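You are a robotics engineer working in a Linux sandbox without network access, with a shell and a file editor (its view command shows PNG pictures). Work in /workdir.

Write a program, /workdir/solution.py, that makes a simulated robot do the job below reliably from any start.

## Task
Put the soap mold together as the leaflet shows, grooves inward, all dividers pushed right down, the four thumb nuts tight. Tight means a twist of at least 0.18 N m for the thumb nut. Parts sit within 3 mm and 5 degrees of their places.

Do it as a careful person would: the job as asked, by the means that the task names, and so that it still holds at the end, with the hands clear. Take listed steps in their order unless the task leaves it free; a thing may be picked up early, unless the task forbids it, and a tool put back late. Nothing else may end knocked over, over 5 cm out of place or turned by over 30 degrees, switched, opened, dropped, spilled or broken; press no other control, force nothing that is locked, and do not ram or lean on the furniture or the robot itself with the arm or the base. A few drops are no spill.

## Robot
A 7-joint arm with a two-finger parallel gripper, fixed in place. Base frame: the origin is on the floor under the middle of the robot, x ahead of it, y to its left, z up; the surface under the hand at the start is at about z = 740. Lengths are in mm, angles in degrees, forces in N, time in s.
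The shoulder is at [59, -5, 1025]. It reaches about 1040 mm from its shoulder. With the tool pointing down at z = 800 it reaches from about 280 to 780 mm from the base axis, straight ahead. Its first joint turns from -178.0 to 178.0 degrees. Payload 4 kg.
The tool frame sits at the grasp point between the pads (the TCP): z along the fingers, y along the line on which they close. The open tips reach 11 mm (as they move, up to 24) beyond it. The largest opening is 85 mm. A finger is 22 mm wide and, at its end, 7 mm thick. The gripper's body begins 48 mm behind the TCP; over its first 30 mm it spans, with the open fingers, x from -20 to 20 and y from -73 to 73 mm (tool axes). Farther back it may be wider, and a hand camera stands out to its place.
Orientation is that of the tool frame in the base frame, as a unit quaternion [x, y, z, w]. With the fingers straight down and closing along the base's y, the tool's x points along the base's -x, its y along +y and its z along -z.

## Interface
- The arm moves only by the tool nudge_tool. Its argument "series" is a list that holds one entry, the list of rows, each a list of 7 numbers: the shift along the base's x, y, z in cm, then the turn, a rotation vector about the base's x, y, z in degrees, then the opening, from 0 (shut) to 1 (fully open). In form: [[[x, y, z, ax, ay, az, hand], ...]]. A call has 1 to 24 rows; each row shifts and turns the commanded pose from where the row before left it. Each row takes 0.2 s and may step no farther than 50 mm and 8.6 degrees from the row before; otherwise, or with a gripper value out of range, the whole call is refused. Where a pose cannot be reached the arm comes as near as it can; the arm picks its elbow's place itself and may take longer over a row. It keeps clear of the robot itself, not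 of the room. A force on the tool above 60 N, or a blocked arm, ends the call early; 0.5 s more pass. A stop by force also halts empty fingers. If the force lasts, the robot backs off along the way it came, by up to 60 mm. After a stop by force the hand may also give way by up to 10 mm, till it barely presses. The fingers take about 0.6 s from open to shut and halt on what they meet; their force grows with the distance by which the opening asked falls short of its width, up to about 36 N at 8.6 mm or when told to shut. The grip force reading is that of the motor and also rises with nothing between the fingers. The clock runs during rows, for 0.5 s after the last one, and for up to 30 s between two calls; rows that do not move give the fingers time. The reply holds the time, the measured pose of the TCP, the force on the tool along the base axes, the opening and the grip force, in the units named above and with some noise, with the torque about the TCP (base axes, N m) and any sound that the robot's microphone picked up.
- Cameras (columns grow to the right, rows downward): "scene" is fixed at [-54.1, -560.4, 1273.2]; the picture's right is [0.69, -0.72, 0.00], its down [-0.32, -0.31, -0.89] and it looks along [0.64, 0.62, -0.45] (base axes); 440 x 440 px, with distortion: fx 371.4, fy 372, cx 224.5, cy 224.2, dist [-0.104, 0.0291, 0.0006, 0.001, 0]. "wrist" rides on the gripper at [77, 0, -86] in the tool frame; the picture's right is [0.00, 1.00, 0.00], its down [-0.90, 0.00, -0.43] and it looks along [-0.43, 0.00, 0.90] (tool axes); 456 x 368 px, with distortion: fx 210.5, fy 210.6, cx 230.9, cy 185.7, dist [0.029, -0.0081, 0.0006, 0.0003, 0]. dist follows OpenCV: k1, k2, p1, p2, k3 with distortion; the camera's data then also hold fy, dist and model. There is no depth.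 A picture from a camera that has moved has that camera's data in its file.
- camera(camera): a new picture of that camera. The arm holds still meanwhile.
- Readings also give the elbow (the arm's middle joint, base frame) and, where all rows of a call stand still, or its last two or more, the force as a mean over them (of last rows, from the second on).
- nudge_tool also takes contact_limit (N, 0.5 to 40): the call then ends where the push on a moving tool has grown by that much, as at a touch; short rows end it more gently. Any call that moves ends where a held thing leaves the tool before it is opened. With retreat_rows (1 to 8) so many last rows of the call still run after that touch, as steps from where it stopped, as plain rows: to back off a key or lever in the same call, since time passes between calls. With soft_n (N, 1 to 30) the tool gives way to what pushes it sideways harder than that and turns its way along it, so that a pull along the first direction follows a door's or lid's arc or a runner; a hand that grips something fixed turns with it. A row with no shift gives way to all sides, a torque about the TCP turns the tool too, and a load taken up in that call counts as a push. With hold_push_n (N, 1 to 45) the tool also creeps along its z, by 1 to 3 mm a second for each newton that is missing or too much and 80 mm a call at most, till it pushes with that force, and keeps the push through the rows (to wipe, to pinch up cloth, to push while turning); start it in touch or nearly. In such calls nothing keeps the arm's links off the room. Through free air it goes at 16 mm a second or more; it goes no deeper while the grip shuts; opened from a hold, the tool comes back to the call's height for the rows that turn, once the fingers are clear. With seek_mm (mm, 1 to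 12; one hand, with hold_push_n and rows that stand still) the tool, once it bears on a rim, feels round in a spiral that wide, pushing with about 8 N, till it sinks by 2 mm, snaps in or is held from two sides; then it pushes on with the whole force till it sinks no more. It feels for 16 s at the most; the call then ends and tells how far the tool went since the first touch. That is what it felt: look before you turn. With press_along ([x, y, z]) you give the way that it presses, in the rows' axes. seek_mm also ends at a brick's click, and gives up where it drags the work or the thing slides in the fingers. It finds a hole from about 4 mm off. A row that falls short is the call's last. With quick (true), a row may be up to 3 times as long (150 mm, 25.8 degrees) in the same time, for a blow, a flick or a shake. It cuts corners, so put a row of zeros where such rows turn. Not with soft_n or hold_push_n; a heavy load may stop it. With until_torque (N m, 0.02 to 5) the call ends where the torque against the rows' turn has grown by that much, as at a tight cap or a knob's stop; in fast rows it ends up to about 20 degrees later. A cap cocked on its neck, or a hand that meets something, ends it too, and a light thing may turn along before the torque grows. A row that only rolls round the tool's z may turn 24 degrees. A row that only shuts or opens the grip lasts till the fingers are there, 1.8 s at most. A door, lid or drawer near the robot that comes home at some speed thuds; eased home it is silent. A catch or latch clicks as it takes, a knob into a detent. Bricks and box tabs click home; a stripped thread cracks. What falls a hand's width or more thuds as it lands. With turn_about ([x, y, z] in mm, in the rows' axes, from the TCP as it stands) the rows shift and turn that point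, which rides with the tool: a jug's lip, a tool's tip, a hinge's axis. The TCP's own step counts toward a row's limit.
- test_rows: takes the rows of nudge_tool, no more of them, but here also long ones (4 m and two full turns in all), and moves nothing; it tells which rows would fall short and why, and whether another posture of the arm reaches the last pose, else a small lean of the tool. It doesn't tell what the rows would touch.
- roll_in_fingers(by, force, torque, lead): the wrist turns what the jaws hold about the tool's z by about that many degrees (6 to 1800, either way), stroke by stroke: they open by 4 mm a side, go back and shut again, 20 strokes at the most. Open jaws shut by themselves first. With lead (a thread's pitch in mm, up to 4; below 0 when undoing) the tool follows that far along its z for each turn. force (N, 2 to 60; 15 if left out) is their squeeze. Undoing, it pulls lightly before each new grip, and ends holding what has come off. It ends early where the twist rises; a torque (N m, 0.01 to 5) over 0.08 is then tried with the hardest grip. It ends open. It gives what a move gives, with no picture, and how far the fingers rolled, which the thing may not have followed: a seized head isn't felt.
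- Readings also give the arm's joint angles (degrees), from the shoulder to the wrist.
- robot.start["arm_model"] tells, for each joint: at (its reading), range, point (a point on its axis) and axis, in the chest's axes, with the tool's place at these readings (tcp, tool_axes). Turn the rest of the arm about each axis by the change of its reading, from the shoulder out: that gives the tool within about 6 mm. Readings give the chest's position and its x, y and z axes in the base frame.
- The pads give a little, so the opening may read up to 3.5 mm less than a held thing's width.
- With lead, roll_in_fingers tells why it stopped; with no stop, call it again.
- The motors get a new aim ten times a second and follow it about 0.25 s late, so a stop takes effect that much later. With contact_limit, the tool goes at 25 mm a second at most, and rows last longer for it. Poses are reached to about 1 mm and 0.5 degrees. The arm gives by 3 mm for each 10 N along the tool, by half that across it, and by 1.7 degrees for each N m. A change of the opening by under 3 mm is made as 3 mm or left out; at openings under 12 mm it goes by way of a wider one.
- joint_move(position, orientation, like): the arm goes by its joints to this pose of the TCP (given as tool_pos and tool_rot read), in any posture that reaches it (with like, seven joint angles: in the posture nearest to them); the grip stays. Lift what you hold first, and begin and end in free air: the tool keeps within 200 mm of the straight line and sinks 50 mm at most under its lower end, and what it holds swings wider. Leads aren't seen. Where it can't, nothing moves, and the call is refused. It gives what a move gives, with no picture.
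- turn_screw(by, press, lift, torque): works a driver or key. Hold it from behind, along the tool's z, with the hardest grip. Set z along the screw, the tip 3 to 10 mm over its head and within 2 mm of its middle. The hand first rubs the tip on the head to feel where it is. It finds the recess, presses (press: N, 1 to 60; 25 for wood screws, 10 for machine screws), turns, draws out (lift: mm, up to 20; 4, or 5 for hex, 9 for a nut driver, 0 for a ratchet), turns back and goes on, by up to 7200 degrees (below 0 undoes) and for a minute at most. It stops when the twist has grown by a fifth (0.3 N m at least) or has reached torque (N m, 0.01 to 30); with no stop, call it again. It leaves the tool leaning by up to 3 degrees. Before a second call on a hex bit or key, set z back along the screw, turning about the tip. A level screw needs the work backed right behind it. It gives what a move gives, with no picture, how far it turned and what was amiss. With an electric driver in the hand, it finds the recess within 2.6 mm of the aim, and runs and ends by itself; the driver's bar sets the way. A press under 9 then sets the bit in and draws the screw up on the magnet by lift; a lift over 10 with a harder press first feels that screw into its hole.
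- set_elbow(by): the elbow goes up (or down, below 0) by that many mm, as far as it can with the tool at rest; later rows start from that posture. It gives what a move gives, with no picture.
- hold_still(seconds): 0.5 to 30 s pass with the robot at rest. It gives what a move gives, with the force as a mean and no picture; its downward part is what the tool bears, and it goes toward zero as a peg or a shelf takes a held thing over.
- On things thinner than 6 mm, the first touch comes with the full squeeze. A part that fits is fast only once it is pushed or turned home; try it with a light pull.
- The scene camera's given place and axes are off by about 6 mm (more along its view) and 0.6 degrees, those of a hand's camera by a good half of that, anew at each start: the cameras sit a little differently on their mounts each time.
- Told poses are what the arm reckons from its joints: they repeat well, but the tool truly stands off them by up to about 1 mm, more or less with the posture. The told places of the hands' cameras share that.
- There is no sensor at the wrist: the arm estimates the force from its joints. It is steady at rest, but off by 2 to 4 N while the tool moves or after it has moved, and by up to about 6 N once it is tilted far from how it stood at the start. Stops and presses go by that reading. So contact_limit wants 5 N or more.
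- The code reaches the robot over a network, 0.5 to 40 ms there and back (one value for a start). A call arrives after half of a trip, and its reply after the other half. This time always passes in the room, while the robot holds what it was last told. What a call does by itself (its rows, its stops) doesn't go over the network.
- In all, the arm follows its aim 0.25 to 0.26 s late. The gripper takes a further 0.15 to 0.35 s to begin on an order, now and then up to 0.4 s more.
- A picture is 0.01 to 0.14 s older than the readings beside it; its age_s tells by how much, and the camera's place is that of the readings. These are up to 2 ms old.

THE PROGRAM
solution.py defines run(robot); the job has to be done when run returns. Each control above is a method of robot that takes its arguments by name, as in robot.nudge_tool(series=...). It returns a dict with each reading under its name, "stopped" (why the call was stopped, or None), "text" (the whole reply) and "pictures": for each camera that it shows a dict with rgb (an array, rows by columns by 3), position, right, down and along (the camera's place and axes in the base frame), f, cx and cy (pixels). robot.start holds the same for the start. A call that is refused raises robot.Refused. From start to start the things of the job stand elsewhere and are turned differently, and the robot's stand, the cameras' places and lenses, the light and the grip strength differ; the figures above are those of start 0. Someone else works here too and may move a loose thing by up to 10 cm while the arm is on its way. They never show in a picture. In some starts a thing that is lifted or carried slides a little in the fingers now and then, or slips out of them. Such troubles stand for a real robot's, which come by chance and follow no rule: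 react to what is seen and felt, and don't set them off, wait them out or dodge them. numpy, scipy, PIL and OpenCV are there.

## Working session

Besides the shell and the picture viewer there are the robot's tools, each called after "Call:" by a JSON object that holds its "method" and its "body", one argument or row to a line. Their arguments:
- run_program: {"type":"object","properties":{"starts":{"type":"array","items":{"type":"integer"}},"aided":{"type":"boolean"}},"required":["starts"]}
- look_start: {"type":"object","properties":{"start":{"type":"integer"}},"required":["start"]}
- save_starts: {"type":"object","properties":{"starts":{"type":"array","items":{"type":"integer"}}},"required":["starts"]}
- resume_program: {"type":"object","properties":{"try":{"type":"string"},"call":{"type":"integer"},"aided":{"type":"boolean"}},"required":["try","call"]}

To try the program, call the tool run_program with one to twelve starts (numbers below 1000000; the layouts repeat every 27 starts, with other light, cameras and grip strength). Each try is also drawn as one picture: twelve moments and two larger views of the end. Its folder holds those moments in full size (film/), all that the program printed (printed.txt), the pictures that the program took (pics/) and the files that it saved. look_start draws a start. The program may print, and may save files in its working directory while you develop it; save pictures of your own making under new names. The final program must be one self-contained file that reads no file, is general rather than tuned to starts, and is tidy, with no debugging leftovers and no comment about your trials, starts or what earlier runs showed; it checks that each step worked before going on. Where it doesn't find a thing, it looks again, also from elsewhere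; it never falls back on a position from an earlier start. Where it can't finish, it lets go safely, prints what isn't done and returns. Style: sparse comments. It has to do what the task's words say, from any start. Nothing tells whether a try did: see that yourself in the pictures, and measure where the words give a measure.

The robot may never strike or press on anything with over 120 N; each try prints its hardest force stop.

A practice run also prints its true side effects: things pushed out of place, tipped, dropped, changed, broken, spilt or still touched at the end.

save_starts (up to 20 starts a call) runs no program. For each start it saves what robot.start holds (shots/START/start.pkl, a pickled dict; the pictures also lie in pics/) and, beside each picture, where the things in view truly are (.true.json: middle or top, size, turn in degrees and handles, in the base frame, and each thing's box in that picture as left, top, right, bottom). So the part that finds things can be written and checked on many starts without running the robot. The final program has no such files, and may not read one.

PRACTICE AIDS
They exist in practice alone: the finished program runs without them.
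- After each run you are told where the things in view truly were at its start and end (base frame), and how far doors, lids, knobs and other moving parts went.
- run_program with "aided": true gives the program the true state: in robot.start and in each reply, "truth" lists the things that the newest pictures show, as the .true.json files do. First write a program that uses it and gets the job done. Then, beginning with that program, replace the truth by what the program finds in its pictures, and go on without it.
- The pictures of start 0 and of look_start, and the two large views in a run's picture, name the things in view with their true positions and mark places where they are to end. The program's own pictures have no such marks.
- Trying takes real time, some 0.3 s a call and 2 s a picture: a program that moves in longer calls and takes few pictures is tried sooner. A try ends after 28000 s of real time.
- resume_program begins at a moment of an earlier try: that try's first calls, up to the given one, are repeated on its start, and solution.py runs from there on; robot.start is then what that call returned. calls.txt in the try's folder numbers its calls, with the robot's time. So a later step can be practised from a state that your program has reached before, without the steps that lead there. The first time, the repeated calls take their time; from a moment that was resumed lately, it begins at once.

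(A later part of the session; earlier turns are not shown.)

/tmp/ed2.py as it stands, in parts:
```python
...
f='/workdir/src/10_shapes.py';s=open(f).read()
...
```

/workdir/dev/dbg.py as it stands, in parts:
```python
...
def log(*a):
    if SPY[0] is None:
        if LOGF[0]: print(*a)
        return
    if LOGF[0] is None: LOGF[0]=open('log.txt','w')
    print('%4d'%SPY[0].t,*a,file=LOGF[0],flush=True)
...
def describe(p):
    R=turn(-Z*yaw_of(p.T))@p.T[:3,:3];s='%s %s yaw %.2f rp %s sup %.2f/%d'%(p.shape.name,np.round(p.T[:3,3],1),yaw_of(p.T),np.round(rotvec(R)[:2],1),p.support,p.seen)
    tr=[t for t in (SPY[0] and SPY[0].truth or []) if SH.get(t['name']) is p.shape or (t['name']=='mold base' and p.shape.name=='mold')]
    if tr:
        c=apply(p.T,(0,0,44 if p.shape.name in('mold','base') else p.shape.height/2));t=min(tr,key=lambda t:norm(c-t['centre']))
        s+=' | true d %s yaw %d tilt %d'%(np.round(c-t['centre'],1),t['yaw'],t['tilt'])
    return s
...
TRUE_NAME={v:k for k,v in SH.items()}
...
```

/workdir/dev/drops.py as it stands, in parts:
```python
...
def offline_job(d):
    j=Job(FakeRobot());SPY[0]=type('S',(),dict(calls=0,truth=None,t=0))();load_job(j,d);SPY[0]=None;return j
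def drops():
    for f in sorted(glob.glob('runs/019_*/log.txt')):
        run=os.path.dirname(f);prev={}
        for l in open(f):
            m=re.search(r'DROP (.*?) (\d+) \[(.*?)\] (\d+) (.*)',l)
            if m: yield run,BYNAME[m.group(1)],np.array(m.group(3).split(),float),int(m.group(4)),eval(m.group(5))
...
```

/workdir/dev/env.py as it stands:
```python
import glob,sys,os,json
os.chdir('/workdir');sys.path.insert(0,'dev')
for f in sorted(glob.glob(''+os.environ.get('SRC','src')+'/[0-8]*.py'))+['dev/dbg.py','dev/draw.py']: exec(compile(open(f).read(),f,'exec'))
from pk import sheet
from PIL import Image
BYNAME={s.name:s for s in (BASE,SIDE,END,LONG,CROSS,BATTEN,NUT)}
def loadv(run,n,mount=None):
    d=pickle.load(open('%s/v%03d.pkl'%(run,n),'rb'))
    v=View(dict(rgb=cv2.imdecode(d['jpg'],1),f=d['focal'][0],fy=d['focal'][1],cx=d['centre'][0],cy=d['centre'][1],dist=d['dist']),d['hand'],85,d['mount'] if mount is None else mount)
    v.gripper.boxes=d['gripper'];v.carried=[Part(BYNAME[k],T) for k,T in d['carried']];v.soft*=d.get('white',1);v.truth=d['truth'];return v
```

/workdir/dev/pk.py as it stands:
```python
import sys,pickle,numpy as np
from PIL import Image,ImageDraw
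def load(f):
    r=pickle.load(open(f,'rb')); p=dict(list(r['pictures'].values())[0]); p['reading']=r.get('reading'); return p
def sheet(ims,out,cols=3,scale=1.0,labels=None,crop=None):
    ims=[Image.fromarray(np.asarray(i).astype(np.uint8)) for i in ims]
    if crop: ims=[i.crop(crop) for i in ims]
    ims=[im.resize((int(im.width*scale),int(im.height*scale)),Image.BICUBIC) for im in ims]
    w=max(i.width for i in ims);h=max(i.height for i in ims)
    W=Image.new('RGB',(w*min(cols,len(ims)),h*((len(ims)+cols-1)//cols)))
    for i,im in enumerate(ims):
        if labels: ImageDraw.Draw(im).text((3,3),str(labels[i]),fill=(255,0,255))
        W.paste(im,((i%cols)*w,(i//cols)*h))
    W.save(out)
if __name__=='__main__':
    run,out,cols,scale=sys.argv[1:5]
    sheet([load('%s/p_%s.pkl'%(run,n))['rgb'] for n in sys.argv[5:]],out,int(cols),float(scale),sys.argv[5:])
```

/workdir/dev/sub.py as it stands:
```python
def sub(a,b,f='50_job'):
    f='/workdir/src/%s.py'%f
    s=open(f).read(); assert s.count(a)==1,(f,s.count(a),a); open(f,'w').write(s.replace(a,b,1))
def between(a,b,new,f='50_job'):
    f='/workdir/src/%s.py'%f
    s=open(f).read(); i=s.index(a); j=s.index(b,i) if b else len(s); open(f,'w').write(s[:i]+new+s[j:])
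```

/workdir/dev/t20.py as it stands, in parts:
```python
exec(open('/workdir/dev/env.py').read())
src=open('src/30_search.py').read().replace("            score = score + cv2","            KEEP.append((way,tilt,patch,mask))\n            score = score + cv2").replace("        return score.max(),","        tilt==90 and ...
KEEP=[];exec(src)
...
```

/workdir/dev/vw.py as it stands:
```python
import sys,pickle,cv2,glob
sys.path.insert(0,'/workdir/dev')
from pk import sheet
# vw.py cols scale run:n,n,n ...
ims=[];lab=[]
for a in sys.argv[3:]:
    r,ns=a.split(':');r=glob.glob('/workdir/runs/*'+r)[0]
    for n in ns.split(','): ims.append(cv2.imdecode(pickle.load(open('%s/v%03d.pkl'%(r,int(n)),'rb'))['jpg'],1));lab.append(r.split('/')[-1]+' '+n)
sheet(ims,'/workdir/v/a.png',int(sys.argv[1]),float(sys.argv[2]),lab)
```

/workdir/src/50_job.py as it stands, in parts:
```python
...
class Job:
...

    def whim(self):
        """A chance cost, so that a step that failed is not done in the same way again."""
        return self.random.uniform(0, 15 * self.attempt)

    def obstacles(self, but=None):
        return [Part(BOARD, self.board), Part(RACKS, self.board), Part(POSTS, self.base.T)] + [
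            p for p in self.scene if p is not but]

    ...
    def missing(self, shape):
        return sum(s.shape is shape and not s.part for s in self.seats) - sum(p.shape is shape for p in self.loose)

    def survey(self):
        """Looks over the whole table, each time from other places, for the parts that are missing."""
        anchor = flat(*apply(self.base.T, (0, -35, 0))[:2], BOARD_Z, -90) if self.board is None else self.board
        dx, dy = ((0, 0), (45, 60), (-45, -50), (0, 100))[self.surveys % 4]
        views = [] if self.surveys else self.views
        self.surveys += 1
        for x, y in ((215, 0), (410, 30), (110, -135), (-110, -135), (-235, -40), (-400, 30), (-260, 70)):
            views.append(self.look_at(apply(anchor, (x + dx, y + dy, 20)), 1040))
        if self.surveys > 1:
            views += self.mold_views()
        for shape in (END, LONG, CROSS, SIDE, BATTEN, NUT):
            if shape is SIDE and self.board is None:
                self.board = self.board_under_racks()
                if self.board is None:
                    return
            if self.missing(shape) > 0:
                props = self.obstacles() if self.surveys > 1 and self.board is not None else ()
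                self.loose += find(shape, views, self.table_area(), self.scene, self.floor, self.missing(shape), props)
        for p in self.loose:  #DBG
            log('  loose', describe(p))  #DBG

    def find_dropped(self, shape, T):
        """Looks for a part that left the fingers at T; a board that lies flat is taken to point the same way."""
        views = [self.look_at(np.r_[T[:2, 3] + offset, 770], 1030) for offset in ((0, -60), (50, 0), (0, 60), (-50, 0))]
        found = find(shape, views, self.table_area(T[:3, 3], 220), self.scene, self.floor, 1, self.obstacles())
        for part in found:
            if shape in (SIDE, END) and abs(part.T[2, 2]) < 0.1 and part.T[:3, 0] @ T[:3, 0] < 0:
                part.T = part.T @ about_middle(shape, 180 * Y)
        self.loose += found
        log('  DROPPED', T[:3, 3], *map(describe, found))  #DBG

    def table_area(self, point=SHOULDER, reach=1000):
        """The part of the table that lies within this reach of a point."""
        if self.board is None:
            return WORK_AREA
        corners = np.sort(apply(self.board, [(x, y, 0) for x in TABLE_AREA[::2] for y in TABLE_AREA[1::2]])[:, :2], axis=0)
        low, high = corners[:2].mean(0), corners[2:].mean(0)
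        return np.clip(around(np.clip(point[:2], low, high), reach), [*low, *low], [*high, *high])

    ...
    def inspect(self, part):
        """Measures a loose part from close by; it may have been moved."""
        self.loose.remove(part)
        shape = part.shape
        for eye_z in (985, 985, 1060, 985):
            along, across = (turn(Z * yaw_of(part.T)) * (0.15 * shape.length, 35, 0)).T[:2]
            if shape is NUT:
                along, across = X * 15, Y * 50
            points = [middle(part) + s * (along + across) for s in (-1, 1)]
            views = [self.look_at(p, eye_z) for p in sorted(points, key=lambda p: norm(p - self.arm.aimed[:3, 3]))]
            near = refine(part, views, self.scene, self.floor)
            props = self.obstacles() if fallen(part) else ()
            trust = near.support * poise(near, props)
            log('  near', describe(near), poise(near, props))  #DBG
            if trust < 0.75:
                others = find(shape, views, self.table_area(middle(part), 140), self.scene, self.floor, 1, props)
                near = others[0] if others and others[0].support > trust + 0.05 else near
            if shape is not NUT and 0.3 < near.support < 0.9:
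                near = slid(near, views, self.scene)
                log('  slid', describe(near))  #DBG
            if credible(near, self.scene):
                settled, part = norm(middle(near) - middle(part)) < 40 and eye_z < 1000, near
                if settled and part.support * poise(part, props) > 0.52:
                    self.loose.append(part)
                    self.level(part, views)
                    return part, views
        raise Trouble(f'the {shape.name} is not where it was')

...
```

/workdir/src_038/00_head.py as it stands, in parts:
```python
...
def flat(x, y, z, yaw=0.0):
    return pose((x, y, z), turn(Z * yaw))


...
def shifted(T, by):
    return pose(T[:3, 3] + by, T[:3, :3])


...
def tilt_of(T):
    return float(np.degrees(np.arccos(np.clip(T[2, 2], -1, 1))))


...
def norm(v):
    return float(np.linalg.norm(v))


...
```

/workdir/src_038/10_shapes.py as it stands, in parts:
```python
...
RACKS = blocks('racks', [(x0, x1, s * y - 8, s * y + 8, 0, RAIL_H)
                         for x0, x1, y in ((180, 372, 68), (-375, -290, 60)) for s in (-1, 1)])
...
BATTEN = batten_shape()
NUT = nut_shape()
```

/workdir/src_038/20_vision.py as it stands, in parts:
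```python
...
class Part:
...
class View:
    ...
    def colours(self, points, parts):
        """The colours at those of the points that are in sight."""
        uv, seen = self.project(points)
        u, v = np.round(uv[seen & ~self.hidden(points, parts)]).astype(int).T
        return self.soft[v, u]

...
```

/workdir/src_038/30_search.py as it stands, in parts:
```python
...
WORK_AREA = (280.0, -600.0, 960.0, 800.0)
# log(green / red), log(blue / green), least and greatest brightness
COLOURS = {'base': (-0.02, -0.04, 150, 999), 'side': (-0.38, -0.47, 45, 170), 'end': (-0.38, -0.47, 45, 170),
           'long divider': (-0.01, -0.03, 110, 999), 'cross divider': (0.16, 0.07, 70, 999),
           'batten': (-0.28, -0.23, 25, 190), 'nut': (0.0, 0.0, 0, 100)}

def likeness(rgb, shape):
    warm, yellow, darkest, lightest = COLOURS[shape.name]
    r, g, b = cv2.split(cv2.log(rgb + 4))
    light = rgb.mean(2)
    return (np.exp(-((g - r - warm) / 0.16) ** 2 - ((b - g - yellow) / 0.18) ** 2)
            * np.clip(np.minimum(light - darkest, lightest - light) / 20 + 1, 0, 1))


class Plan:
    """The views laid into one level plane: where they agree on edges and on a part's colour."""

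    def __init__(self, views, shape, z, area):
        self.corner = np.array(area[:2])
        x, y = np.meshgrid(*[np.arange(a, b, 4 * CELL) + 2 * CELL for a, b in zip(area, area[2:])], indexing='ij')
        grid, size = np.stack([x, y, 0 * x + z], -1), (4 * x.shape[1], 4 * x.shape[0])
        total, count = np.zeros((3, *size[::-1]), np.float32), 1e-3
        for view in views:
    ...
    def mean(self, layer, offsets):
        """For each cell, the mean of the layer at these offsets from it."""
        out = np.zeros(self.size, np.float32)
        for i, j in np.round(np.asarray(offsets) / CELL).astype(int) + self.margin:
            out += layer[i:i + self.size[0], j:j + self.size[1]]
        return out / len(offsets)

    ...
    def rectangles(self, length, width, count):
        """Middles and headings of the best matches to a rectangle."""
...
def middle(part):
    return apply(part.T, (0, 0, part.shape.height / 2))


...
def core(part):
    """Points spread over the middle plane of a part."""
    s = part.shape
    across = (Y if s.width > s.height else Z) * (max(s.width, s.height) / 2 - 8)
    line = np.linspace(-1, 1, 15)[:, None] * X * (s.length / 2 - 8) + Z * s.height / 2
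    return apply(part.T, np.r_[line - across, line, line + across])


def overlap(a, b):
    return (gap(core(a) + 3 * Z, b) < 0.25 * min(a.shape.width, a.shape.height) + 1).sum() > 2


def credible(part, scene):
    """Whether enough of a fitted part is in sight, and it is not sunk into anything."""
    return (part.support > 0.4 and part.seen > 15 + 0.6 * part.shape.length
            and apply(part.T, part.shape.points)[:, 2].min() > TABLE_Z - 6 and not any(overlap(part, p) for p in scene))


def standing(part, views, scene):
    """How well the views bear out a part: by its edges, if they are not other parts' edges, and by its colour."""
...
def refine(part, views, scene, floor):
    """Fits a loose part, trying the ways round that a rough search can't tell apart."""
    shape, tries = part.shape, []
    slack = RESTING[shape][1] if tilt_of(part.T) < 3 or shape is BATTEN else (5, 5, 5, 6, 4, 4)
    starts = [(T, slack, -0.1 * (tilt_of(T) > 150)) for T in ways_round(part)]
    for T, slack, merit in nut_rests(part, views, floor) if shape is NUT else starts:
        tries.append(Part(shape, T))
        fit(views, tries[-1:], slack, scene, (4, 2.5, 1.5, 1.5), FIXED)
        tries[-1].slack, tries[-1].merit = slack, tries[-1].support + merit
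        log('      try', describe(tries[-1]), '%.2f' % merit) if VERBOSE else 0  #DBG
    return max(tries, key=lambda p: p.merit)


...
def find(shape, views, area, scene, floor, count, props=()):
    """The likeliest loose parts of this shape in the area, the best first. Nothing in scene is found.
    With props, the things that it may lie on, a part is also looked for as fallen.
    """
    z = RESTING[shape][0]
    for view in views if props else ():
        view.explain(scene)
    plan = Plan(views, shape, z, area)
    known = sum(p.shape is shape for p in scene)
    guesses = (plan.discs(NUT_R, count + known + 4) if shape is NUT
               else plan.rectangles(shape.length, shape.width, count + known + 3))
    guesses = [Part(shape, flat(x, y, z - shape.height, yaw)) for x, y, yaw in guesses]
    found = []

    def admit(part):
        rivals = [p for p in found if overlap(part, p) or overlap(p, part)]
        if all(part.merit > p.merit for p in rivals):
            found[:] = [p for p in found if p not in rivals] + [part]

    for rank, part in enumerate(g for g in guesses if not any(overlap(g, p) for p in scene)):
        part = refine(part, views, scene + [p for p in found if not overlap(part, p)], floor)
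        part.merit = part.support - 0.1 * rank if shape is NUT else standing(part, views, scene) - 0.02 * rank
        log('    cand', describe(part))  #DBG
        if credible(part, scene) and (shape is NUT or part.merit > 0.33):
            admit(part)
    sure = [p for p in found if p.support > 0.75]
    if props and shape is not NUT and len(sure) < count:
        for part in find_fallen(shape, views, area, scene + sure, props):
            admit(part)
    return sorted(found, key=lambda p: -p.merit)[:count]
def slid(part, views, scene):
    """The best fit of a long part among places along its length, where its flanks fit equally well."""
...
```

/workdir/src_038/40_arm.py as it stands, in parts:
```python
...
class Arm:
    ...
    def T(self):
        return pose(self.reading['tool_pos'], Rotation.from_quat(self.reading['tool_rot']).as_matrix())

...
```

View /workdir/v/a.png

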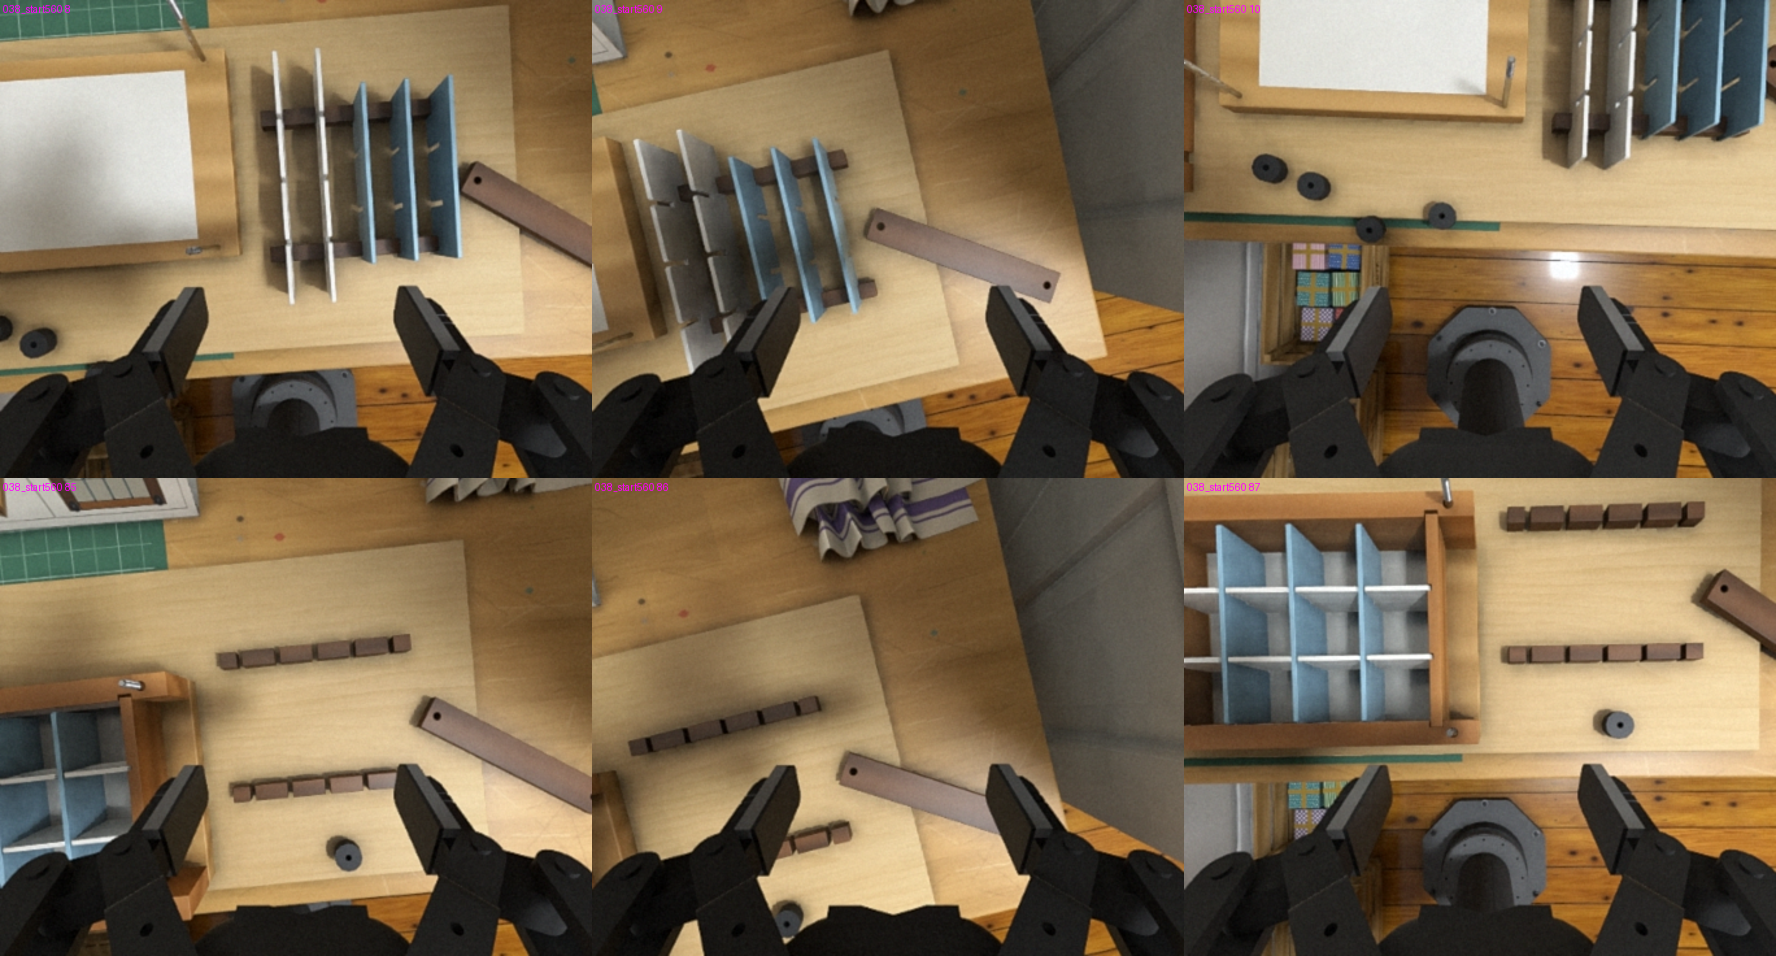

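```bash
cd /workdir && python3 - <<'E'
exec(open('dev/sub.py').read())
sub("""               else plan.rectangles(shape.length, shape.width, count + known + 3))""",
"""               else plan.rectangles(shape.length, shape.width, count + known + 9))""",'30_search')
sub("""        part = refine(part, views, scene + [p for p in found if not overlap(part, p)], floor)
""","""        if shape is not NUT and rank > count + 2 and len(found) >= count:
            break
        part = refine(part, views, scene + [p for p in found if not overlap(part, p)], floor)
""",'30_search')
sub("""    def whim(self):""","""    def scene_for(self, shape):
        \"\"\"What a loose part of this shape must not be confused with: the racks' rails look like battens.\"\"\"
        return self.scene + [Part(RACKS, self.board)] * (shape is BATTEN)

    def whim(self):""",'50_job')
sub("self.loose += find(shape, views, self.table_area(), self.scene, self.floor, self.missing(shape), props)",
    "self.loose += find(shape, views, self.table_area(), self.scene_for(shape), self.floor, self.missing(shape), props)",'50_job')
sub("found = find(shape, views, self.table_area(T[:3, 3], 220), self.scene, self.floor, 1, self.obstacles())",
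    "found = find(shape, views, self.table_area(T[:3, 3], 220), self.scene_for(shape), self.floor, 1, self.obstacles())",'50_job')
sub("""        self.loose.remove(part)
        shape = part.shape
        for eye_z in (985, 985, 1060, 985):""","""        self.loose.remove(part)
        shape, scene = part.shape, self.scene_for(part.shape)
        for eye_z in (985, 985, 1060, 985):""",'50_job')
sub("near = refine(part, views, self.scene, self.floor)","near = refine(part, views, scene, self.floor)",'50_job')
sub("self.table_area(middle(part), 140), self.scene, self.floor, 1, props)","self.table_area(middle(part), 140), scene, self.floor, 1, props)",'50_job')
sub("near = slid(near, views, self.scene)","near = slid(near, views, scene)",'50_job')
sub("if credible(near, self.scene):","if credible(near, scene):",'50_job')
E
cat > dev/s2.py <<'E'
exec(open('/workdir/dev/drops.py').read())
# batten survey regression: first survey of each run
k,m=int(sys.argv[1]),int(sys.argv[2])
runs=[r for r in sorted(glob.glob('runs/0[23][0-9]_start*'),reverse=True) if r[5:8] in ('024','031','033','034','037','038') and glob.glob(r+'/job_0_*.pkl')]
if len(sys.argv)>3: runs=[r for r in runs if r[5:] in sys.argv[3:]]
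for run in runs[k::m]:
    job=min(glob.glob(run+'/job_0_*.pkl'),key=lambda f:int(f.split('_')[-1][:-4]));d=pickle.load(open(job,'rb'))
    j=offline_job(d);t0=time.time();views=[]
    for n in range(1,18):
        dd=pickle.load(open('%s/v%03d.pkl'%(run,n),'rb'))
        if dd['call']>d['call']: break
        v=loadv(run,n,d['mount']);v.soft*=d['white']/dd['white'];views.append(v)
    tr={(t['name'],tuple(t['centre'])):t for v in views for t in v.truth or []}.values()
    old=[p for p in j.loose if p.shape is BATTEN];j.loose=[p for p in j.loose if p.shape not in (BATTEN,NUT)]
    a=find(BATTEN,views,j.table_area(),j.scene_for(BATTEN),j.floor,2)
    err=lambda p:min([norm(middle(p)-t['centre']) for t in tr if t['name']==TRUE_NAME[BATTEN]] or [min(norm(middle(p)-middle(o)) for o in old)])
    print(run[5:],'truth' if tr else 'old  ','new',['%.0f/%.2f'%(err(p),p.merit) for p in a],'old',['%.0f'%err(p) for p in old],'t%.0f'%(time.time()-t0),flush=True)
E
python3 dev/s2.py 0 1 038_start560
```

```text
038_start560 truth new ['3/0.67', '3/0.46'] old ['3'] t1
```

```bash
cd /workdir && timeout 560 python3 dev/s2.py 0 1
```

```text
038_start566 truth new ['1/0.55', '4/0.40'] old ['1', '4'] t1
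038_start562 truth new ['1/0.88', '3/0.73'] old ['1', '3'] t1
038_start561 truth new ['0/0.86'] old ['0'] t1
038_start560 truth new ['3/0.67', '3/0.46'] old ['3'] t1
038_start556 truth new ['3/0.82', '9/0.50'] old ['3', '9'] t1
038_start555 truth new ['1/0.54', '15/0.43'] old ['1'] t1
038_start552 truth new ['0/0.89', '3/0.50'] old ['0', '3'] t1
038_start551 truth new ['2/0.94', '5/0.48'] old ['2', '5'] t1
038_start545 truth new ['1/0.81', '2/0.77'] old ['1', '2'] t1
038_start540 truth new ['3/0.45', '4/0.44'] old ['3', '4'] t1
037_start523 truth new ['1/0.73', '3/0.56'] old ['1', '3'] t1
037_start522 truth new ['2/0.79', '1/0.73'] old ['2', '1'] t1
037_start521 truth new ['1/0.64', '1/0.43'] old ['1', '1'] t1
037_start520 truth new ['1/0.87', '2/0.83'] old ['1', '2'] t1
037_start519 truth new ['1/0.80', '3/0.78'] old ['1', '3'] t1
037_start514 truth new ['0/0.81', '6/0.58'] old ['0', '6'] t1
037_start513 truth new ['3/0.42', '4/0.41'] old ['3', '4'] t1
037_start508 truth new ['1/0.90', '2/0.72'] old ['1', '2'] t1
037_start506 truth new ['3/0.71'] old ['3'] t1
037_start501 truth new ['2/0.81', '1/0.56'] old ['2'] t1
034_start518 truth new ['2/0.84', '2/0.49'] old ['2', '2'] t1
034_start517 truth new ['2/0.92', '2/0.80'] old ['1', '2'] t1
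034_start516 truth new ['2/0.79', '1/0.74'] old ['2', '1'] t1
034_start515 truth new ['1/0.96', '1/0.91'] old ['1', '1'] t1
034_start514 truth new ['0/0.89', '3/0.58'] old ['0', '3'] t1
034_start513 truth new ['3/0.47', '4/0.42'] old ['3', '4'] t1
034_start512 truth new ['2/0.59'] old ['2'] t1
034_start508 truth new ['2/0.72', '2/0.52'] old ['2', '2'] t1
034_start503 truth new ['1/0.92', '3/0.55'] old ['1', '3'] t1
034_start502 truth new ['2/0.90', '3/0.56'] old ['2', '3'] t1
033_start509 truth new ['2/0.90', '1/0.69'] old ['2', '1'] t1
033_start508 truth new ['2/0.72', '25/0.50'] old ['2', '25'] t1
033_start507 truth new ['6/0.61'] old ['6'] t1
033_start506 truth new ['16/0.53'] old ['16'] t1
033_start505 truth new ['1/0.84', '0/0.56'] old ['1', '0'] t1
033_start504 truth new ['1/0.93', '1/0.91'] old ['1', '1'] t1
033_start503 truth new ['1/0.91', '2/0.47'] old ['1', '2'] t1
033_start502 truth new ['2/0.88', '4/0.61'] old ['2', '4'] t1
033_start501 truth new ['1/0.80', '1/0.56'] old ['1'] t1
033_start500 truth new ['1/0.75', '6/0.56'] old ['1', '6'] t1
031_start46 old   new ['0/0.78', '0/0.63'] old ['0', '0'] t1
031_start45 old   new ['0/0.62', '0/0.61'] old ['0', '0'] t1
031_start44 old   new ['0/0.91', '0/0.91'] old ['0', '0'] t1
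031_start43 old   new ['0/0.78', '21/0.49'] old ['0', '0'] t1
031_start42 old   new ['0/0.73', '0/0.51'] old ['0', '0'] t1
031_start41 old   new ['0/0.91', '0/0.79'] old ['0', '0'] t1
031_start40 old   new ['0/0.84', '868/0.33'] old ['0'] t1
031_start39 old   new ['0/0.78', '0/0.47'] old ['0', '0'] t1
031_start38 old   new ['0/0.79', '0/0.44'] old ['0', '0'] t1
031_start37 old   new ['0/0.62', '0/0.52'] old ['0', '0'] t1
031_start36 old   new ['0/0.87', '0/0.77'] old ['0', '0'] t1
031_start35 old   new ['0/0.56', '0/0.52'] old ['0', '0'] t1
024_start34 old   new ['0/0.76', '0/0.60'] old ['0', '0'] t1
024_start33 old   new ['0/0.90', '0/0.58'] old ['0', '0'] t1
024_start32 old   new ['0/0.85', '6/0.47'] old ['0', '0'] t1
024_start31 old   new ['0/0.94', '0/0.93'] old ['0', '0'] t1
024_start30 old   new ['0/0.88', '0/0.88'] old ['0', '0'] t1
024_start29 old   new ['2/0.91', '1/0.83'] old ['0', '0'] t1
024_start28 old   new ['0/0.79', '3/0.71'] old ['0', '0'] t1
024_start27 old   new ['6/0.77', '2/0.55'] old ['0', '0'] t1
024_start26 old   new ['0/0.52', '0/0.37'] old ['0', '0'] t1
024_start25 old   new ['4/0.47'] old ['0'] t1
024_start24 old   new ['0/0.84', '1/0.65'] old ['0', '0'] t1
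024_start23 old   new ['1/0.71', '1/0.52'] old ['0', '0'] t1
```

```bash
cd /workdir && cat > dev/s3.py <<'E'
exec(open('/workdir/dev/drops.py').read())
LOGF[0]=True
run='runs/'+sys.argv[1]
job=min(glob.glob(run+'/job_0_*.pkl'),key=lambda f:int(f.split('_')[-1][:-4]));d=pickle.load(open(job,'rb'))
j=offline_job(d);views=[]
for n in range(1,18):
    dd=pickle.load(open('%s/v%03d.pkl'%(run,n),'rb'))
    if dd['call']>d['call']: break
    v=loadv(run,n,d['mount']);v.soft*=d['white']/dd['white'];views.append(v)
tr={(t['name'],tuple(t['centre'])):t for v in views for t in v.truth or []}.values()
j.loose=[p for p in j.loose if p.shape not in (BATTEN,NUT)]
for t in tr:
    if t['name']==TRUE_NAME[BATTEN]:
        p=Part(BATTEN,flat(*t['centre'][:2],t['centre'][2]-5,t['yaw']-90))
        print('TRUE',t['centre'],t['yaw'],t['tilt'])
        for i,v in enumerate(views):
            c=v.colours(core(p),j.scene)
            if len(c)>5: c=np.median(c,0);print('   view',i+1,len(v.colours(core(p),j.scene)),c.round(),np.log((c[1]+4)/(c[0]+4)).round(2),np.log((c[2]+4)/(c[1]+4)).round(2),likeness(c[None,None].astype(np.float32),BATTEN).round(2))
        q=refine(p,views,j.scene,j.floor);print('  refined',describe(q),standing(q,views,j.scene_for(BATTEN)))
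print(j.table_area())
a=find(BATTEN,views,j.table_area(),j.scene_for(BATTEN),j.floor,2)
E
for r in 038_start561 037_start506 034_start512 033_start507; do echo == $r; python3 dev/s3.py $r | cut -c1-150; done
```

```text
== 038_start561
TRUE [524.0, -324.0, 754.0] -108.0 0
   view 1 10 [119. 102.  93.] -0.15 -0.08 [[0.26]]
   view 2 34 [148. 126. 115.] -0.16 -0.09 [[0.3]]
   view 8 39 [160. 136. 124.] -0.16 -0.08 [[0.3]]
   view 9 42 [134. 108.  95.] -0.21 -0.13 [[0.59]]
   view 10 14 [128. 102.  90.] -0.22 -0.12 [[0.57]]
  refined batten [ 523.  -323.2  751.1] yaw 161.84 rp [-0.8 -0.2] sup 0.79/455 0.6473412363405513
TRUE [651.0, 508.0, 754.0] -78.0 0
   view 7 41 [72. 52. 39.] -0.31 -0.27 [[0.9]]
   view 12 35 [75. 55. 41.] -0.29 -0.26 [[0.96]]
   view 13 45 [81. 61. 48.] -0.27 -0.22 [[0.99]]
   view 14 45 [73. 53. 40.] -0.3 -0.25 [[0.97]]
  refined batten [651.1 508.5 749.1] yaw -168.00 rp [-0.6 -0.1] sup 0.86/615 0.8647463605019529
[ 385.94 -506.15  802.93  653.82]
    cand batten [651.1 508.5 749.1] yaw 11.99 rp [0.7 0.1] sup 0.86/613
    cand batten [627.8 505.3 746.6] yaw 10.93 rp [ 1.6 -1.7] sup 0.47/631
    cand batten [688.2 516.5 749. ] yaw 11.80 rp [ 1.  -0.2] sup 0.46/604
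    cand batten [604.5 501.5 744.9] yaw 10.46 rp [ 1.9 -2.4] sup 0.33/715
    cand batten [ 522.6 -325.9  742.1] yaw 161.92 rp [ 5.5 -0. ] sup 0.46/542
    cand batten [712.2 522.4 747.7] yaw 12.36 rp [1.6 0.8] sup 0.43/519
    cand batten [548.4 516.5 739.1] yaw -0.32 rp [-1.8  0.1] sup 0.25/611
    cand batten [ 542.4 -329.5  750.9] yaw 161.99 rp [-1.1  0.1] sup 0.47/485
    cand batten [574.8 515.7 739.1] yaw 176.94 rp [-8.2  3. ] sup 0.22/715
== 037_start506
TRUE [724.0, 619.0, 752.0] 147.0 4
   view 7 17 [70. 53. 42.] -0.27 -0.21 [[0.99]]
   view 12 26 [108.  79.  59.] -0.3 -0.27 [[0.93]]
   view 13 45 [113.  82.  62.] -0.3 -0.27 [[0.94]]
   view 14 45 [94. 71. 56.] -0.27 -0.23 [[1.]]
  refined batten [724.4 617.9 747.9] yaw 56.77 rp [-1.3  0.2] sup 0.47/432 0.46698369397043216
TRUE [608.0, -322.0, 752.0] 148.0 4
   view 1 16 [123.  93.  74.] -0.28 -0.21 [[0.99]]
   view 2 21 [135. 110.  95.] -0.19 -0.14 [[0.58]]
   view 8 32 [139. 111.  95.] -0.22 -0.15 [[0.69]]
   view 9 42 [188. 162. 155.] -0.14 -0.05 [[0.17]]
  refined batten [ 610.1 -323.8  743.9] yaw 57.56 rp [-6.4  0. ] sup 0.57/349 0.49525991115360524
[ 443.92 -454.11  860.92  705.88]
    cand batten [726.4 619.9 748.4] yaw 56.42 rp [-5.   1.7] sup 0.71/397
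    cand batten [713.8 600.9 748.3] yaw 56.55 rp [-5.1  3.3] sup 0.47/349
    cand batten [744.3 646.5 746.6] yaw 56.49 rp [-6.   2.3] sup 0.38/404
    cand batten [752.4 664.2 749.3] yaw 57.70 rp [ 3.8 -0.8] sup 0.36/377
    cand batten [700.5 580.9 749.9] yaw 56.48 rp [-4.6  2.9] sup 0.46/311
    cand batten [709.3 317.4 741.3] yaw -0.26 rp [ 1.9 -0.3] sup 0.33/796
    cand batten [730.4 569.4 737.6] yaw -0.23 rp [ 0.3 -0.3] sup 0.26/590
    cand batten [667.6 317.8 741.8] yaw -0.84 rp [-7.2 -0.9] sup 0.31/813
    cand batten [660.5 569.6 737.5] yaw -0.20 rp [-0.  -0.2] sup 0.25/721
== 034_start512
TRUE [627.0, 573.0, 750.0] 79.0 9
   view 7 30 [60. 46. 35.] -0.25 -0.25 [[0.95]]
   view 12 43 [80. 59. 44.] -0.3 -0.27 [[0.93]]
   view 13 45 [80. 59. 45.] -0.28 -0.26 [[0.98]]
   view 14 45 [69. 51. 40.] -0.28 -0.23 [[1.]]
  refined batten [628.1 572.4 745.2] yaw -10.64 rp [-7.5 -1.4] sup 0.73/549 0.7318082146111027
TRUE [567.0, -363.0, 745.0] -81.0 0
   view 2 23 [149. 128. 119.] -0.14 -0.07 [[0.22]]
   view 8 45 [139. 112.  97.] -0.2 -0.14 [[0.62]]
   view 9 33 [144. 122. 110.] -0.16 -0.1 [[0.34]]
  refined batten [ 566.9 -363.4  739.2] yaw -171.27 rp [ 0.2 -0. ] sup 0.74/354 0.6295512440353364
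[ 403.84 -488.75  820.82  671.19]
    cand batten [628.8 572.7 743.6] yaw 170.21 rp [ 6.4 -0.7] sup 0.59/552
    cand batten [668.1 564.9 745.2] yaw 168.42 rp [-5.6  2.9] sup 0.25/537
    cand batten [596.9 577.3 745.4] yaw 169.94 rp [7.9 1.1] sup 0.38/590
    cand batten [ 565.7 -360.2  740.7] yaw 7.25 rp [-2.6 -1.6] sup 0.39/370
    cand batten [ 604.5 -357.6  739.2] yaw 8.65 rp [-0.2  0.1] sup 0.36/381
    cand batten [693.5 561.7 744.1] yaw 169.58 rp [-4.5  1.6] sup 0.23/523
    cand batten [687.2 281.1 743.7] yaw -0.55 rp [-7.2  0.1] sup 0.34/782
    cand batten [573.6 581.5 744.9] yaw 169.90 rp [8. 1.] sup 0.35/561
    cand batten [651.3 281.5 743.6] yaw -0.77 rp [-7.  -0.1] sup 0.30/883
== 033_start507
TRUE [524.0, -324.0, 754.0] -108.0 0
   view 1 9 [166. 144. 133.] -0.14 -0.08 [[0.22]]
   view 2 35 [211. 180. 170.] -0.15 -0.06 [[0.22]]
   view 8 38 [210. 179. 168.] -0.15 -0.07 [[0.23]]
   view 9 45 [173. 141. 125.] -0.2 -0.12 [[0.54]]
   view 10 12 [162. 134. 121.] -0.18 -0.1 [[0.41]]
  refined batten [ 524.4 -323.9  750.5] yaw 162.24 rp [-1.1  0.2] sup 0.96/473 0.7099605846891297
TRUE [651.0, 508.0, 754.0] -78.0 0
   view 7 38 [66. 49. 37.] -0.28 -0.24 [[1.]]
   view 12 33 [85. 63. 49.] -0.29 -0.22 [[1.]]
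   view 13 45 [93. 70. 55.] -0.26 -0.22 [[0.98]]
   view 14 45 [73. 54. 43.] -0.29 -0.22 [[0.99]]
  refined batten [650.6 508.9 749.1] yaw -167.76 rp [-0.6 -0.2] sup 0.80/602 0.7974170193741408
[ 387.17 -506.57  804.16  653.42]
    cand batten [650.7 512.5 745.4] yaw 10.39 rp [ 3.6 -1.9] sup 0.61/560
    cand batten [626.1 505.2 747.6] yaw 11.43 rp [ 2.3 -0.6] sup 0.33/581
    cand batten [687.6 517.3 749. ] yaw 12.12 rp [2.8 0.5] sup 0.38/554
    cand batten [603.8 503.7 742.8] yaw 9.88 rp [ 1.4 -2.7] sup 0.30/712
    cand batten [712.2 523.2 747.7] yaw 11.16 rp [ 2.3 -1. ] sup 0.33/502
    cand batten [572.5 512.5 742.6] yaw 176.27 rp [-3.8  2.9] sup 0.17/733
    cand batten [ 523.3 -327.1  743.3] yaw 162.20 rp [12. -0.] sup 0.57/600
    cand batten [548.4 517.1 739.1] yaw -0.01 rp [3.9 0.8] sup 0.19/681
    cand batten [607.9 274.3 742.4] yaw 1.93 rp [ 3.4 -1.7] sup 0.24/898
```

```bash
cd /workdir && python3 - <<'E'
exec(open('dev/sub.py').read())
sub("'batten': (-0.28, -0.23, 25, 190)","'batten': (-0.24, -0.17, 25, 215)",'30_search')
sub("""    starts = [(T, slack, -0.1 * (tilt_of(T) > 150)) for T in ways_round(part)]
""","""    starts = [(shifted(T, Z * z), slack, -0.1 * (tilt_of(T) > 150))
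              for T in ways_round(part) for z in ((0, -4.5, 4.5) if shape is BATTEN else (0,))]
""",'30_search')
E
timeout 560 python3 dev/s2.py 0 1 | awk '{print $1,$2,$4,$5,$6,$7,$8,$9}' | column -c 200
```

```text
bash: column: command not found
```

```bash
cd /workdir && timeout 560 python3 dev/s2.py 0 1 | tr -d "'" | sed 's/_start/_/; s/truth new//; s/old   new/(o)/; s/ t[0-9]*$//' | paste - -
```

```text
038_566  [1/0.79, 8/0.48] old [1, 4]	038_562  [1/0.91, 3/0.77] old [1, 3]
038_561  [0/0.84, 2/0.79] old [0]	038_560  [2/0.90, 2/0.77] old [3]
038_556  [1/0.88, 3/0.83] old [3, 9]	038_555  [1/0.91, 15/0.60] old [1]
038_552  [0/0.91, 4/0.66] old [0, 3]	038_551  [2/0.94, 5/0.65] old [2, 5]
038_545  [1/0.88, 1/0.71] old [1, 2]	038_540  [1/0.82, 6/0.45] old [3, 4]
037_523  [1/0.80, 5/0.49] old [1, 3]	037_522  [2/0.78, 1/0.76] old [2, 1]
037_521  [1/0.66, 2/0.54] old [1, 1]	037_520  [2/0.83, 1/0.80] old [1, 2]
037_519  [1/0.82, 2/0.79] old [1, 3]	037_514  [1/0.90, 1/0.65] old [0, 6]
037_513  [1/0.79] old [3, 4]	037_508  [1/0.89, 2/0.76] old [1, 2]
037_506  [2/0.93, 3/0.70] old [3]	037_501  [1/0.84, 2/0.79] old [2]
034_518  [1/0.98, 2/0.82] old [2, 2]	034_517  [2/0.95, 2/0.78] old [1, 2]
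034_516  [2/0.77, 1/0.76] old [2, 1]	034_515  [1/0.93, 1/0.92] old [1, 1]
034_514  [1/0.95, 0/0.81] old [0, 3]	034_513  [1/0.86] old [3, 4]
034_512  [1/0.71, 3/0.51] old [2]	034_508  [1/0.87, 2/0.76] old [2, 2]
034_503  [1/0.92, 1/0.83] old [1, 3]	034_502  [2/0.90, 3/0.56] old [2, 3]
033_509  [2/0.88, 1/0.75] old [2, 1]	033_508  [1/0.93, 2/0.76] old [2, 25]
033_507  [2/0.94, 4/0.63] old [6]	033_506  [1/0.87, 3/0.79] old [16]
033_505  [1/0.84, 2/0.66] old [1, 0]	033_504  [1/0.95, 1/0.87] old [1, 1]
033_503  [1/0.92, 2/0.47] old [1, 2]	033_502  [2/0.88, 4/0.61] old [2, 4]
033_501  [1/0.83, 2/0.69] old [1]	033_500  [1/0.68, 6/0.58] old [1, 6]
031_46 (o) [0/0.77, 0/0.67] old [0, 0]	031_45 (o) [1/0.85, 1/0.51] old [0, 0]
031_44 (o) [0/0.93, 0/0.84] old [0, 0]	031_43 (o) [0/0.79, 21/0.51] old [0, 0]
031_42 (o) [0/0.92, 2/0.88] old [0, 0]	031_41 (o) [0/0.91, 0/0.79] old [0, 0]
031_40 (o) [0/0.82, 868/0.49] old [0]	031_39 (o) [0/0.78, 4/0.61] old [0, 0]
031_38 (o) [0/0.79, 4/0.66] old [0, 0]	031_37 (o) [2/0.83, 0/0.52] old [0, 0]
031_36 (o) [0/0.89, 0/0.75] old [0, 0]	031_35 (o) [1/0.67, 3/0.67] old [0, 0]
024_34 (o) [0/0.76, 0/0.47] old [0, 0]	024_33 (o) [0/0.88, 4/0.71] old [0, 0]
024_32 (o) [4/0.97, 0/0.79] old [0, 0]	024_31 (o) [0/0.95, 0/0.92] old [0, 0]
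024_30 (o) [0/0.89, 0/0.66] old [0, 0]	024_29 (o) [2/0.93, 1/0.81] old [0, 0]
024_28 (o) [0/0.85, 5/0.81] old [0, 0]	024_27 (o) [3/0.83, 6/0.62] old [0, 0]
024_26 (o) [2/0.76, 0/0.50] old [0, 0]	024_25 (o) [1/0.69, 929/0.46] old [0]
024_24 (o) [2/0.84, 0/0.82] old [0, 0]	024_23 (o) [1/0.79, 8/0.71] old [0, 0]
```

```bash
cd /workdir && for r in 037_start513 ; do echo == $r; python3 dev/s3.py $r | cut -c1-150; done; python3 dev/vw.py 3 1.3 037_start513:9,13,14
```

```text
== 037_start513
TRUE [556.0, -312.0, 752.0] 110.0 8
   view 1 18 [124.  91.  71.] -0.29 -0.24 [[0.77]]
   view 2 27 [130.  96.  76.] -0.29 -0.22 [[0.83]]
   view 8 45 [158. 121.  99.] -0.26 -0.19 [[0.97]]
   view 9 34 [200. 172. 161.] -0.15 -0.06 [[0.51]]
  refined batten [ 555.4 -310.2  747. ] yaw 19.03 rp [ 9.3 -2. ] sup 0.78/448 0.7774122641711947
TRUE [678.0, 588.0, 753.0] -77.0 12
   view 7 23 [60. 42. 31.] -0.34 -0.27 [[0.5]]
   view 12 27 [91. 66. 50.] -0.31 -0.25 [[0.68]]
   view 13 45 [111.  79.  59.] -0.32 -0.28 [[0.53]]
   view 14 45 [83. 59. 43.] -0.32 -0.29 [[0.5]]
  refined batten [678.6 587.  752.1] yaw -168.21 rp [ 7.7 -0.1] sup 0.53/508 0.4889962239686058
[ 395.07 -457.47  812.04  702.43]
    cand batten [ 555.3 -310.1  746.8] yaw 18.86 rp [ 8.6 -2.1] sup 0.79/454
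    cand batten [ 592.5 -298.2  747.2] yaw 18.34 rp [ 8.4 -1.4] sup 0.31/537
    cand batten [659.4 584.8 748.2] yaw 12.05 rp [ 5.5 -1.9] sup 0.36/651
    cand batten [ 523.4 -321.4  745. ] yaw 18.75 rp [ 8.5 -2. ] sup 0.44/357
    cand batten [693.2 594.4 748.5] yaw 7.62 rp [-0.1 -1.6] sup 0.30/491
    cand batten [ 616.9 -290.1  748. ] yaw 17.68 rp [ 8.5 -0.6] sup 0.29/551
    cand batten [636.5 578.7 750.7] yaw 12.39 rp [-9.7  1.5] sup 0.34/611
```

View /workdir/v/a.png

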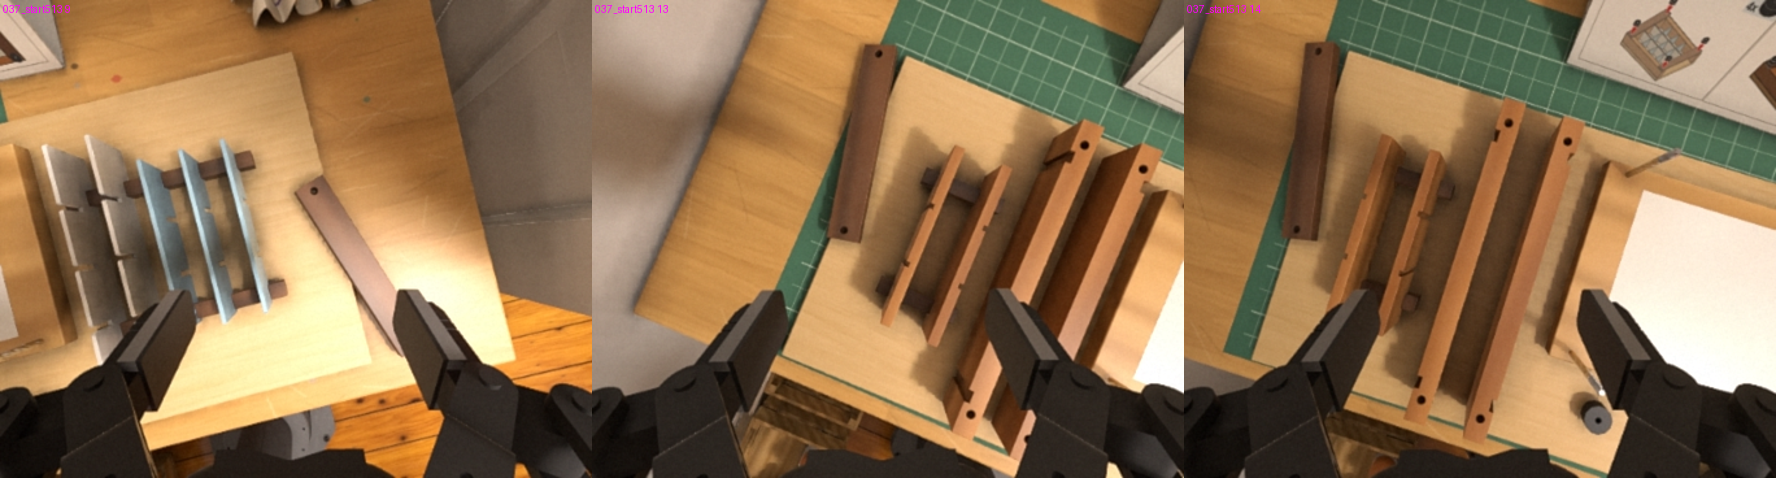

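```bash
cd /workdir && python3 - <<'E'
exec(open('dev/sub.py').read())
s=open('src/30_search.py').read()
a=s.index("# log(green / red)");b=s.index("class Plan:")
s=s[:a]+'''# log(green / red), log(blue / green), least and greatest brightness; a batten looks paler where it glares
COLOURS = {'base': [(-0.02, -0.04, 150, 999)], 'side': [(-0.38, -0.47, 45, 170)], 'end': [(-0.38, -0.47, 45, 170)],
           'long divider': [(-0.01, -0.03, 110, 999)], 'cross divider': [(0.16, 0.07, 70, 999)],
           'batten': [(-0.28, -0.23, 25, 190), (-0.2, -0.11, 100, 215)], 'nut': [(0.0, 0.0, 0, 100)]}


def likeness(rgb, shape):
    r, g, b = cv2.split(cv2.log(rgb + 4))
    light = rgb.mean(2)
    return np.max([np.exp(-((g - r - warm) / 0.16) ** 2 - ((b - g - yellow) / 0.18) ** 2)
                   * np.clip(np.minimum(light - darkest, lightest - light) / 20 + 1, 0, 1)
                   for warm, yellow, darkest, lightest in COLOURS[shape.name]], axis=0)


'''+s[b:]
open('src/30_search.py','w').write(s)
sub("""        part.merit = part.support - 0.1 * rank if""","""        if shape is BATTEN and part.support < 0.65:
            part = slid(part, views, scene)
        part.merit = part.support - 0.1 * rank if""",'30_search')
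E
timeout 560 python3 dev/s2.py 0 1 | tr -d "'" | sed 's/_start/_/; s/truth new//; s/old   new/(o)/; s/ t[0-9]*$//' | paste - -
```

```text
038_566  [2/0.76, 1/0.76] old [1, 4]	038_562  [1/0.93, 3/0.75] old [1, 3]
038_561  [0/0.86, 2/0.77] old [0]	038_560  [2/0.90, 2/0.88] old [3]
038_556  [3/0.83, 5/0.71] old [3, 9]	038_555  [1/0.90, 1/0.86] old [1]
038_552  [0/0.91, 4/0.66] old [0, 3]	038_551  [2/0.94, 5/0.65] old [2, 5]
038_545  [1/0.88, 1/0.77] old [1, 2]	038_540  [1/0.82, 5/0.69] old [3, 4]
037_523  [1/0.80, 1/0.75] old [1, 3]	037_522  [2/0.80, 1/0.74] old [2, 1]
037_521  [1/0.64, 2/0.60] old [1, 1]	037_520  [1/0.91, 2/0.83] old [1, 2]
037_519  [1/0.80, 3/0.78] old [1, 3]	037_514  [1/0.91, 3/0.72] old [0, 6]
037_513  [1/0.79, 6/0.61] old [3, 4]	037_508  [1/0.90, 2/0.76] old [1, 2]
037_506  [2/0.93, 2/0.80] old [3]	037_501  [1/0.84, 2/0.79] old [2]
034_518  [1/0.98, 2/0.82] old [2, 2]	034_517  [2/0.93, 2/0.80] old [1, 2]
034_516  [2/0.79, 1/0.74] old [2, 1]	034_515  [1/0.94, 1/0.93] old [1, 1]
034_514  [1/0.95, 0/0.89] old [0, 3]	034_513  [1/0.86, 13/0.49] old [3, 4]
034_512  [1/0.72, 1/0.68] old [2]	034_508  [1/0.87, 2/0.76] old [2, 2]
034_503  [1/0.92, 3/0.64] old [1, 3]	034_502  [2/0.90, 1/0.74] old [2, 3]
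033_509  [2/0.90, 2/0.78] old [2, 1]	033_508  [1/0.93, 2/0.76] old [2, 25]
033_507  [2/0.94, 2/0.73] old [6]	033_506  [1/0.87, 2/0.84] old [16]
033_505  [1/0.84, 0/0.58] old [1, 0]	033_504  [1/0.95, 1/0.89] old [1, 1]
033_503  [1/0.91, 6/0.58] old [1, 2]	033_502  [2/0.88, 1/0.73] old [2, 4]
033_501  [1/0.83, 1/0.80] old [1]	033_500  [1/0.76, 1/0.74] old [1, 6]
031_46 (o) [0/0.78, 0/0.65] old [0, 0]	031_45 (o) [1/0.85, 0/0.60] old [0, 0]
031_44 (o) [0/0.91, 0/0.91] old [0, 0]	031_43 (o) [0/0.79, 14/0.63] old [0, 0]
031_42 (o) [0/0.92, 4/0.67] old [0, 0]	031_41 (o) [0/0.91, 0/0.79] old [0, 0]
031_40 (o) [0/0.84, 864/0.76] old [0]	031_39 (o) [0/0.78, 4/0.66] old [0, 0]
031_38 (o) [0/0.79, 4/0.66] old [0, 0]	031_37 (o) [2/0.83, 7/0.75] old [0, 0]
031_36 (o) [0/0.87, 0/0.77] old [0, 0]	031_35 (o) [3/0.73, 1/0.65] old [0, 0]
024_34 (o) [0/0.76, 0/0.60] old [0, 0]	024_33 (o) [0/0.90, 0/0.58] old [0, 0]
024_32 (o) [4/0.97, 0/0.83] old [0, 0]	024_31 (o) [0/0.95, 0/0.92] old [0, 0]
024_30 (o) [0/0.89, 0/0.88] old [0, 0]	024_29 (o) [2/0.91, 1/0.83] old [0, 0]
024_28 (o) [5/0.88, 0/0.83] old [0, 0]	024_27 (o) [3/0.83, 6/0.77] old [0, 0]
024_26 (o) [3/0.79, 2/0.78] old [0, 0]	024_25 (o) [1/0.66, 929/0.44] old [0]
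024_24 (o) [0/0.84, 2/0.82] old [0, 0]	024_23 (o) [1/0.79, 8/0.71] old [0, 0]
```

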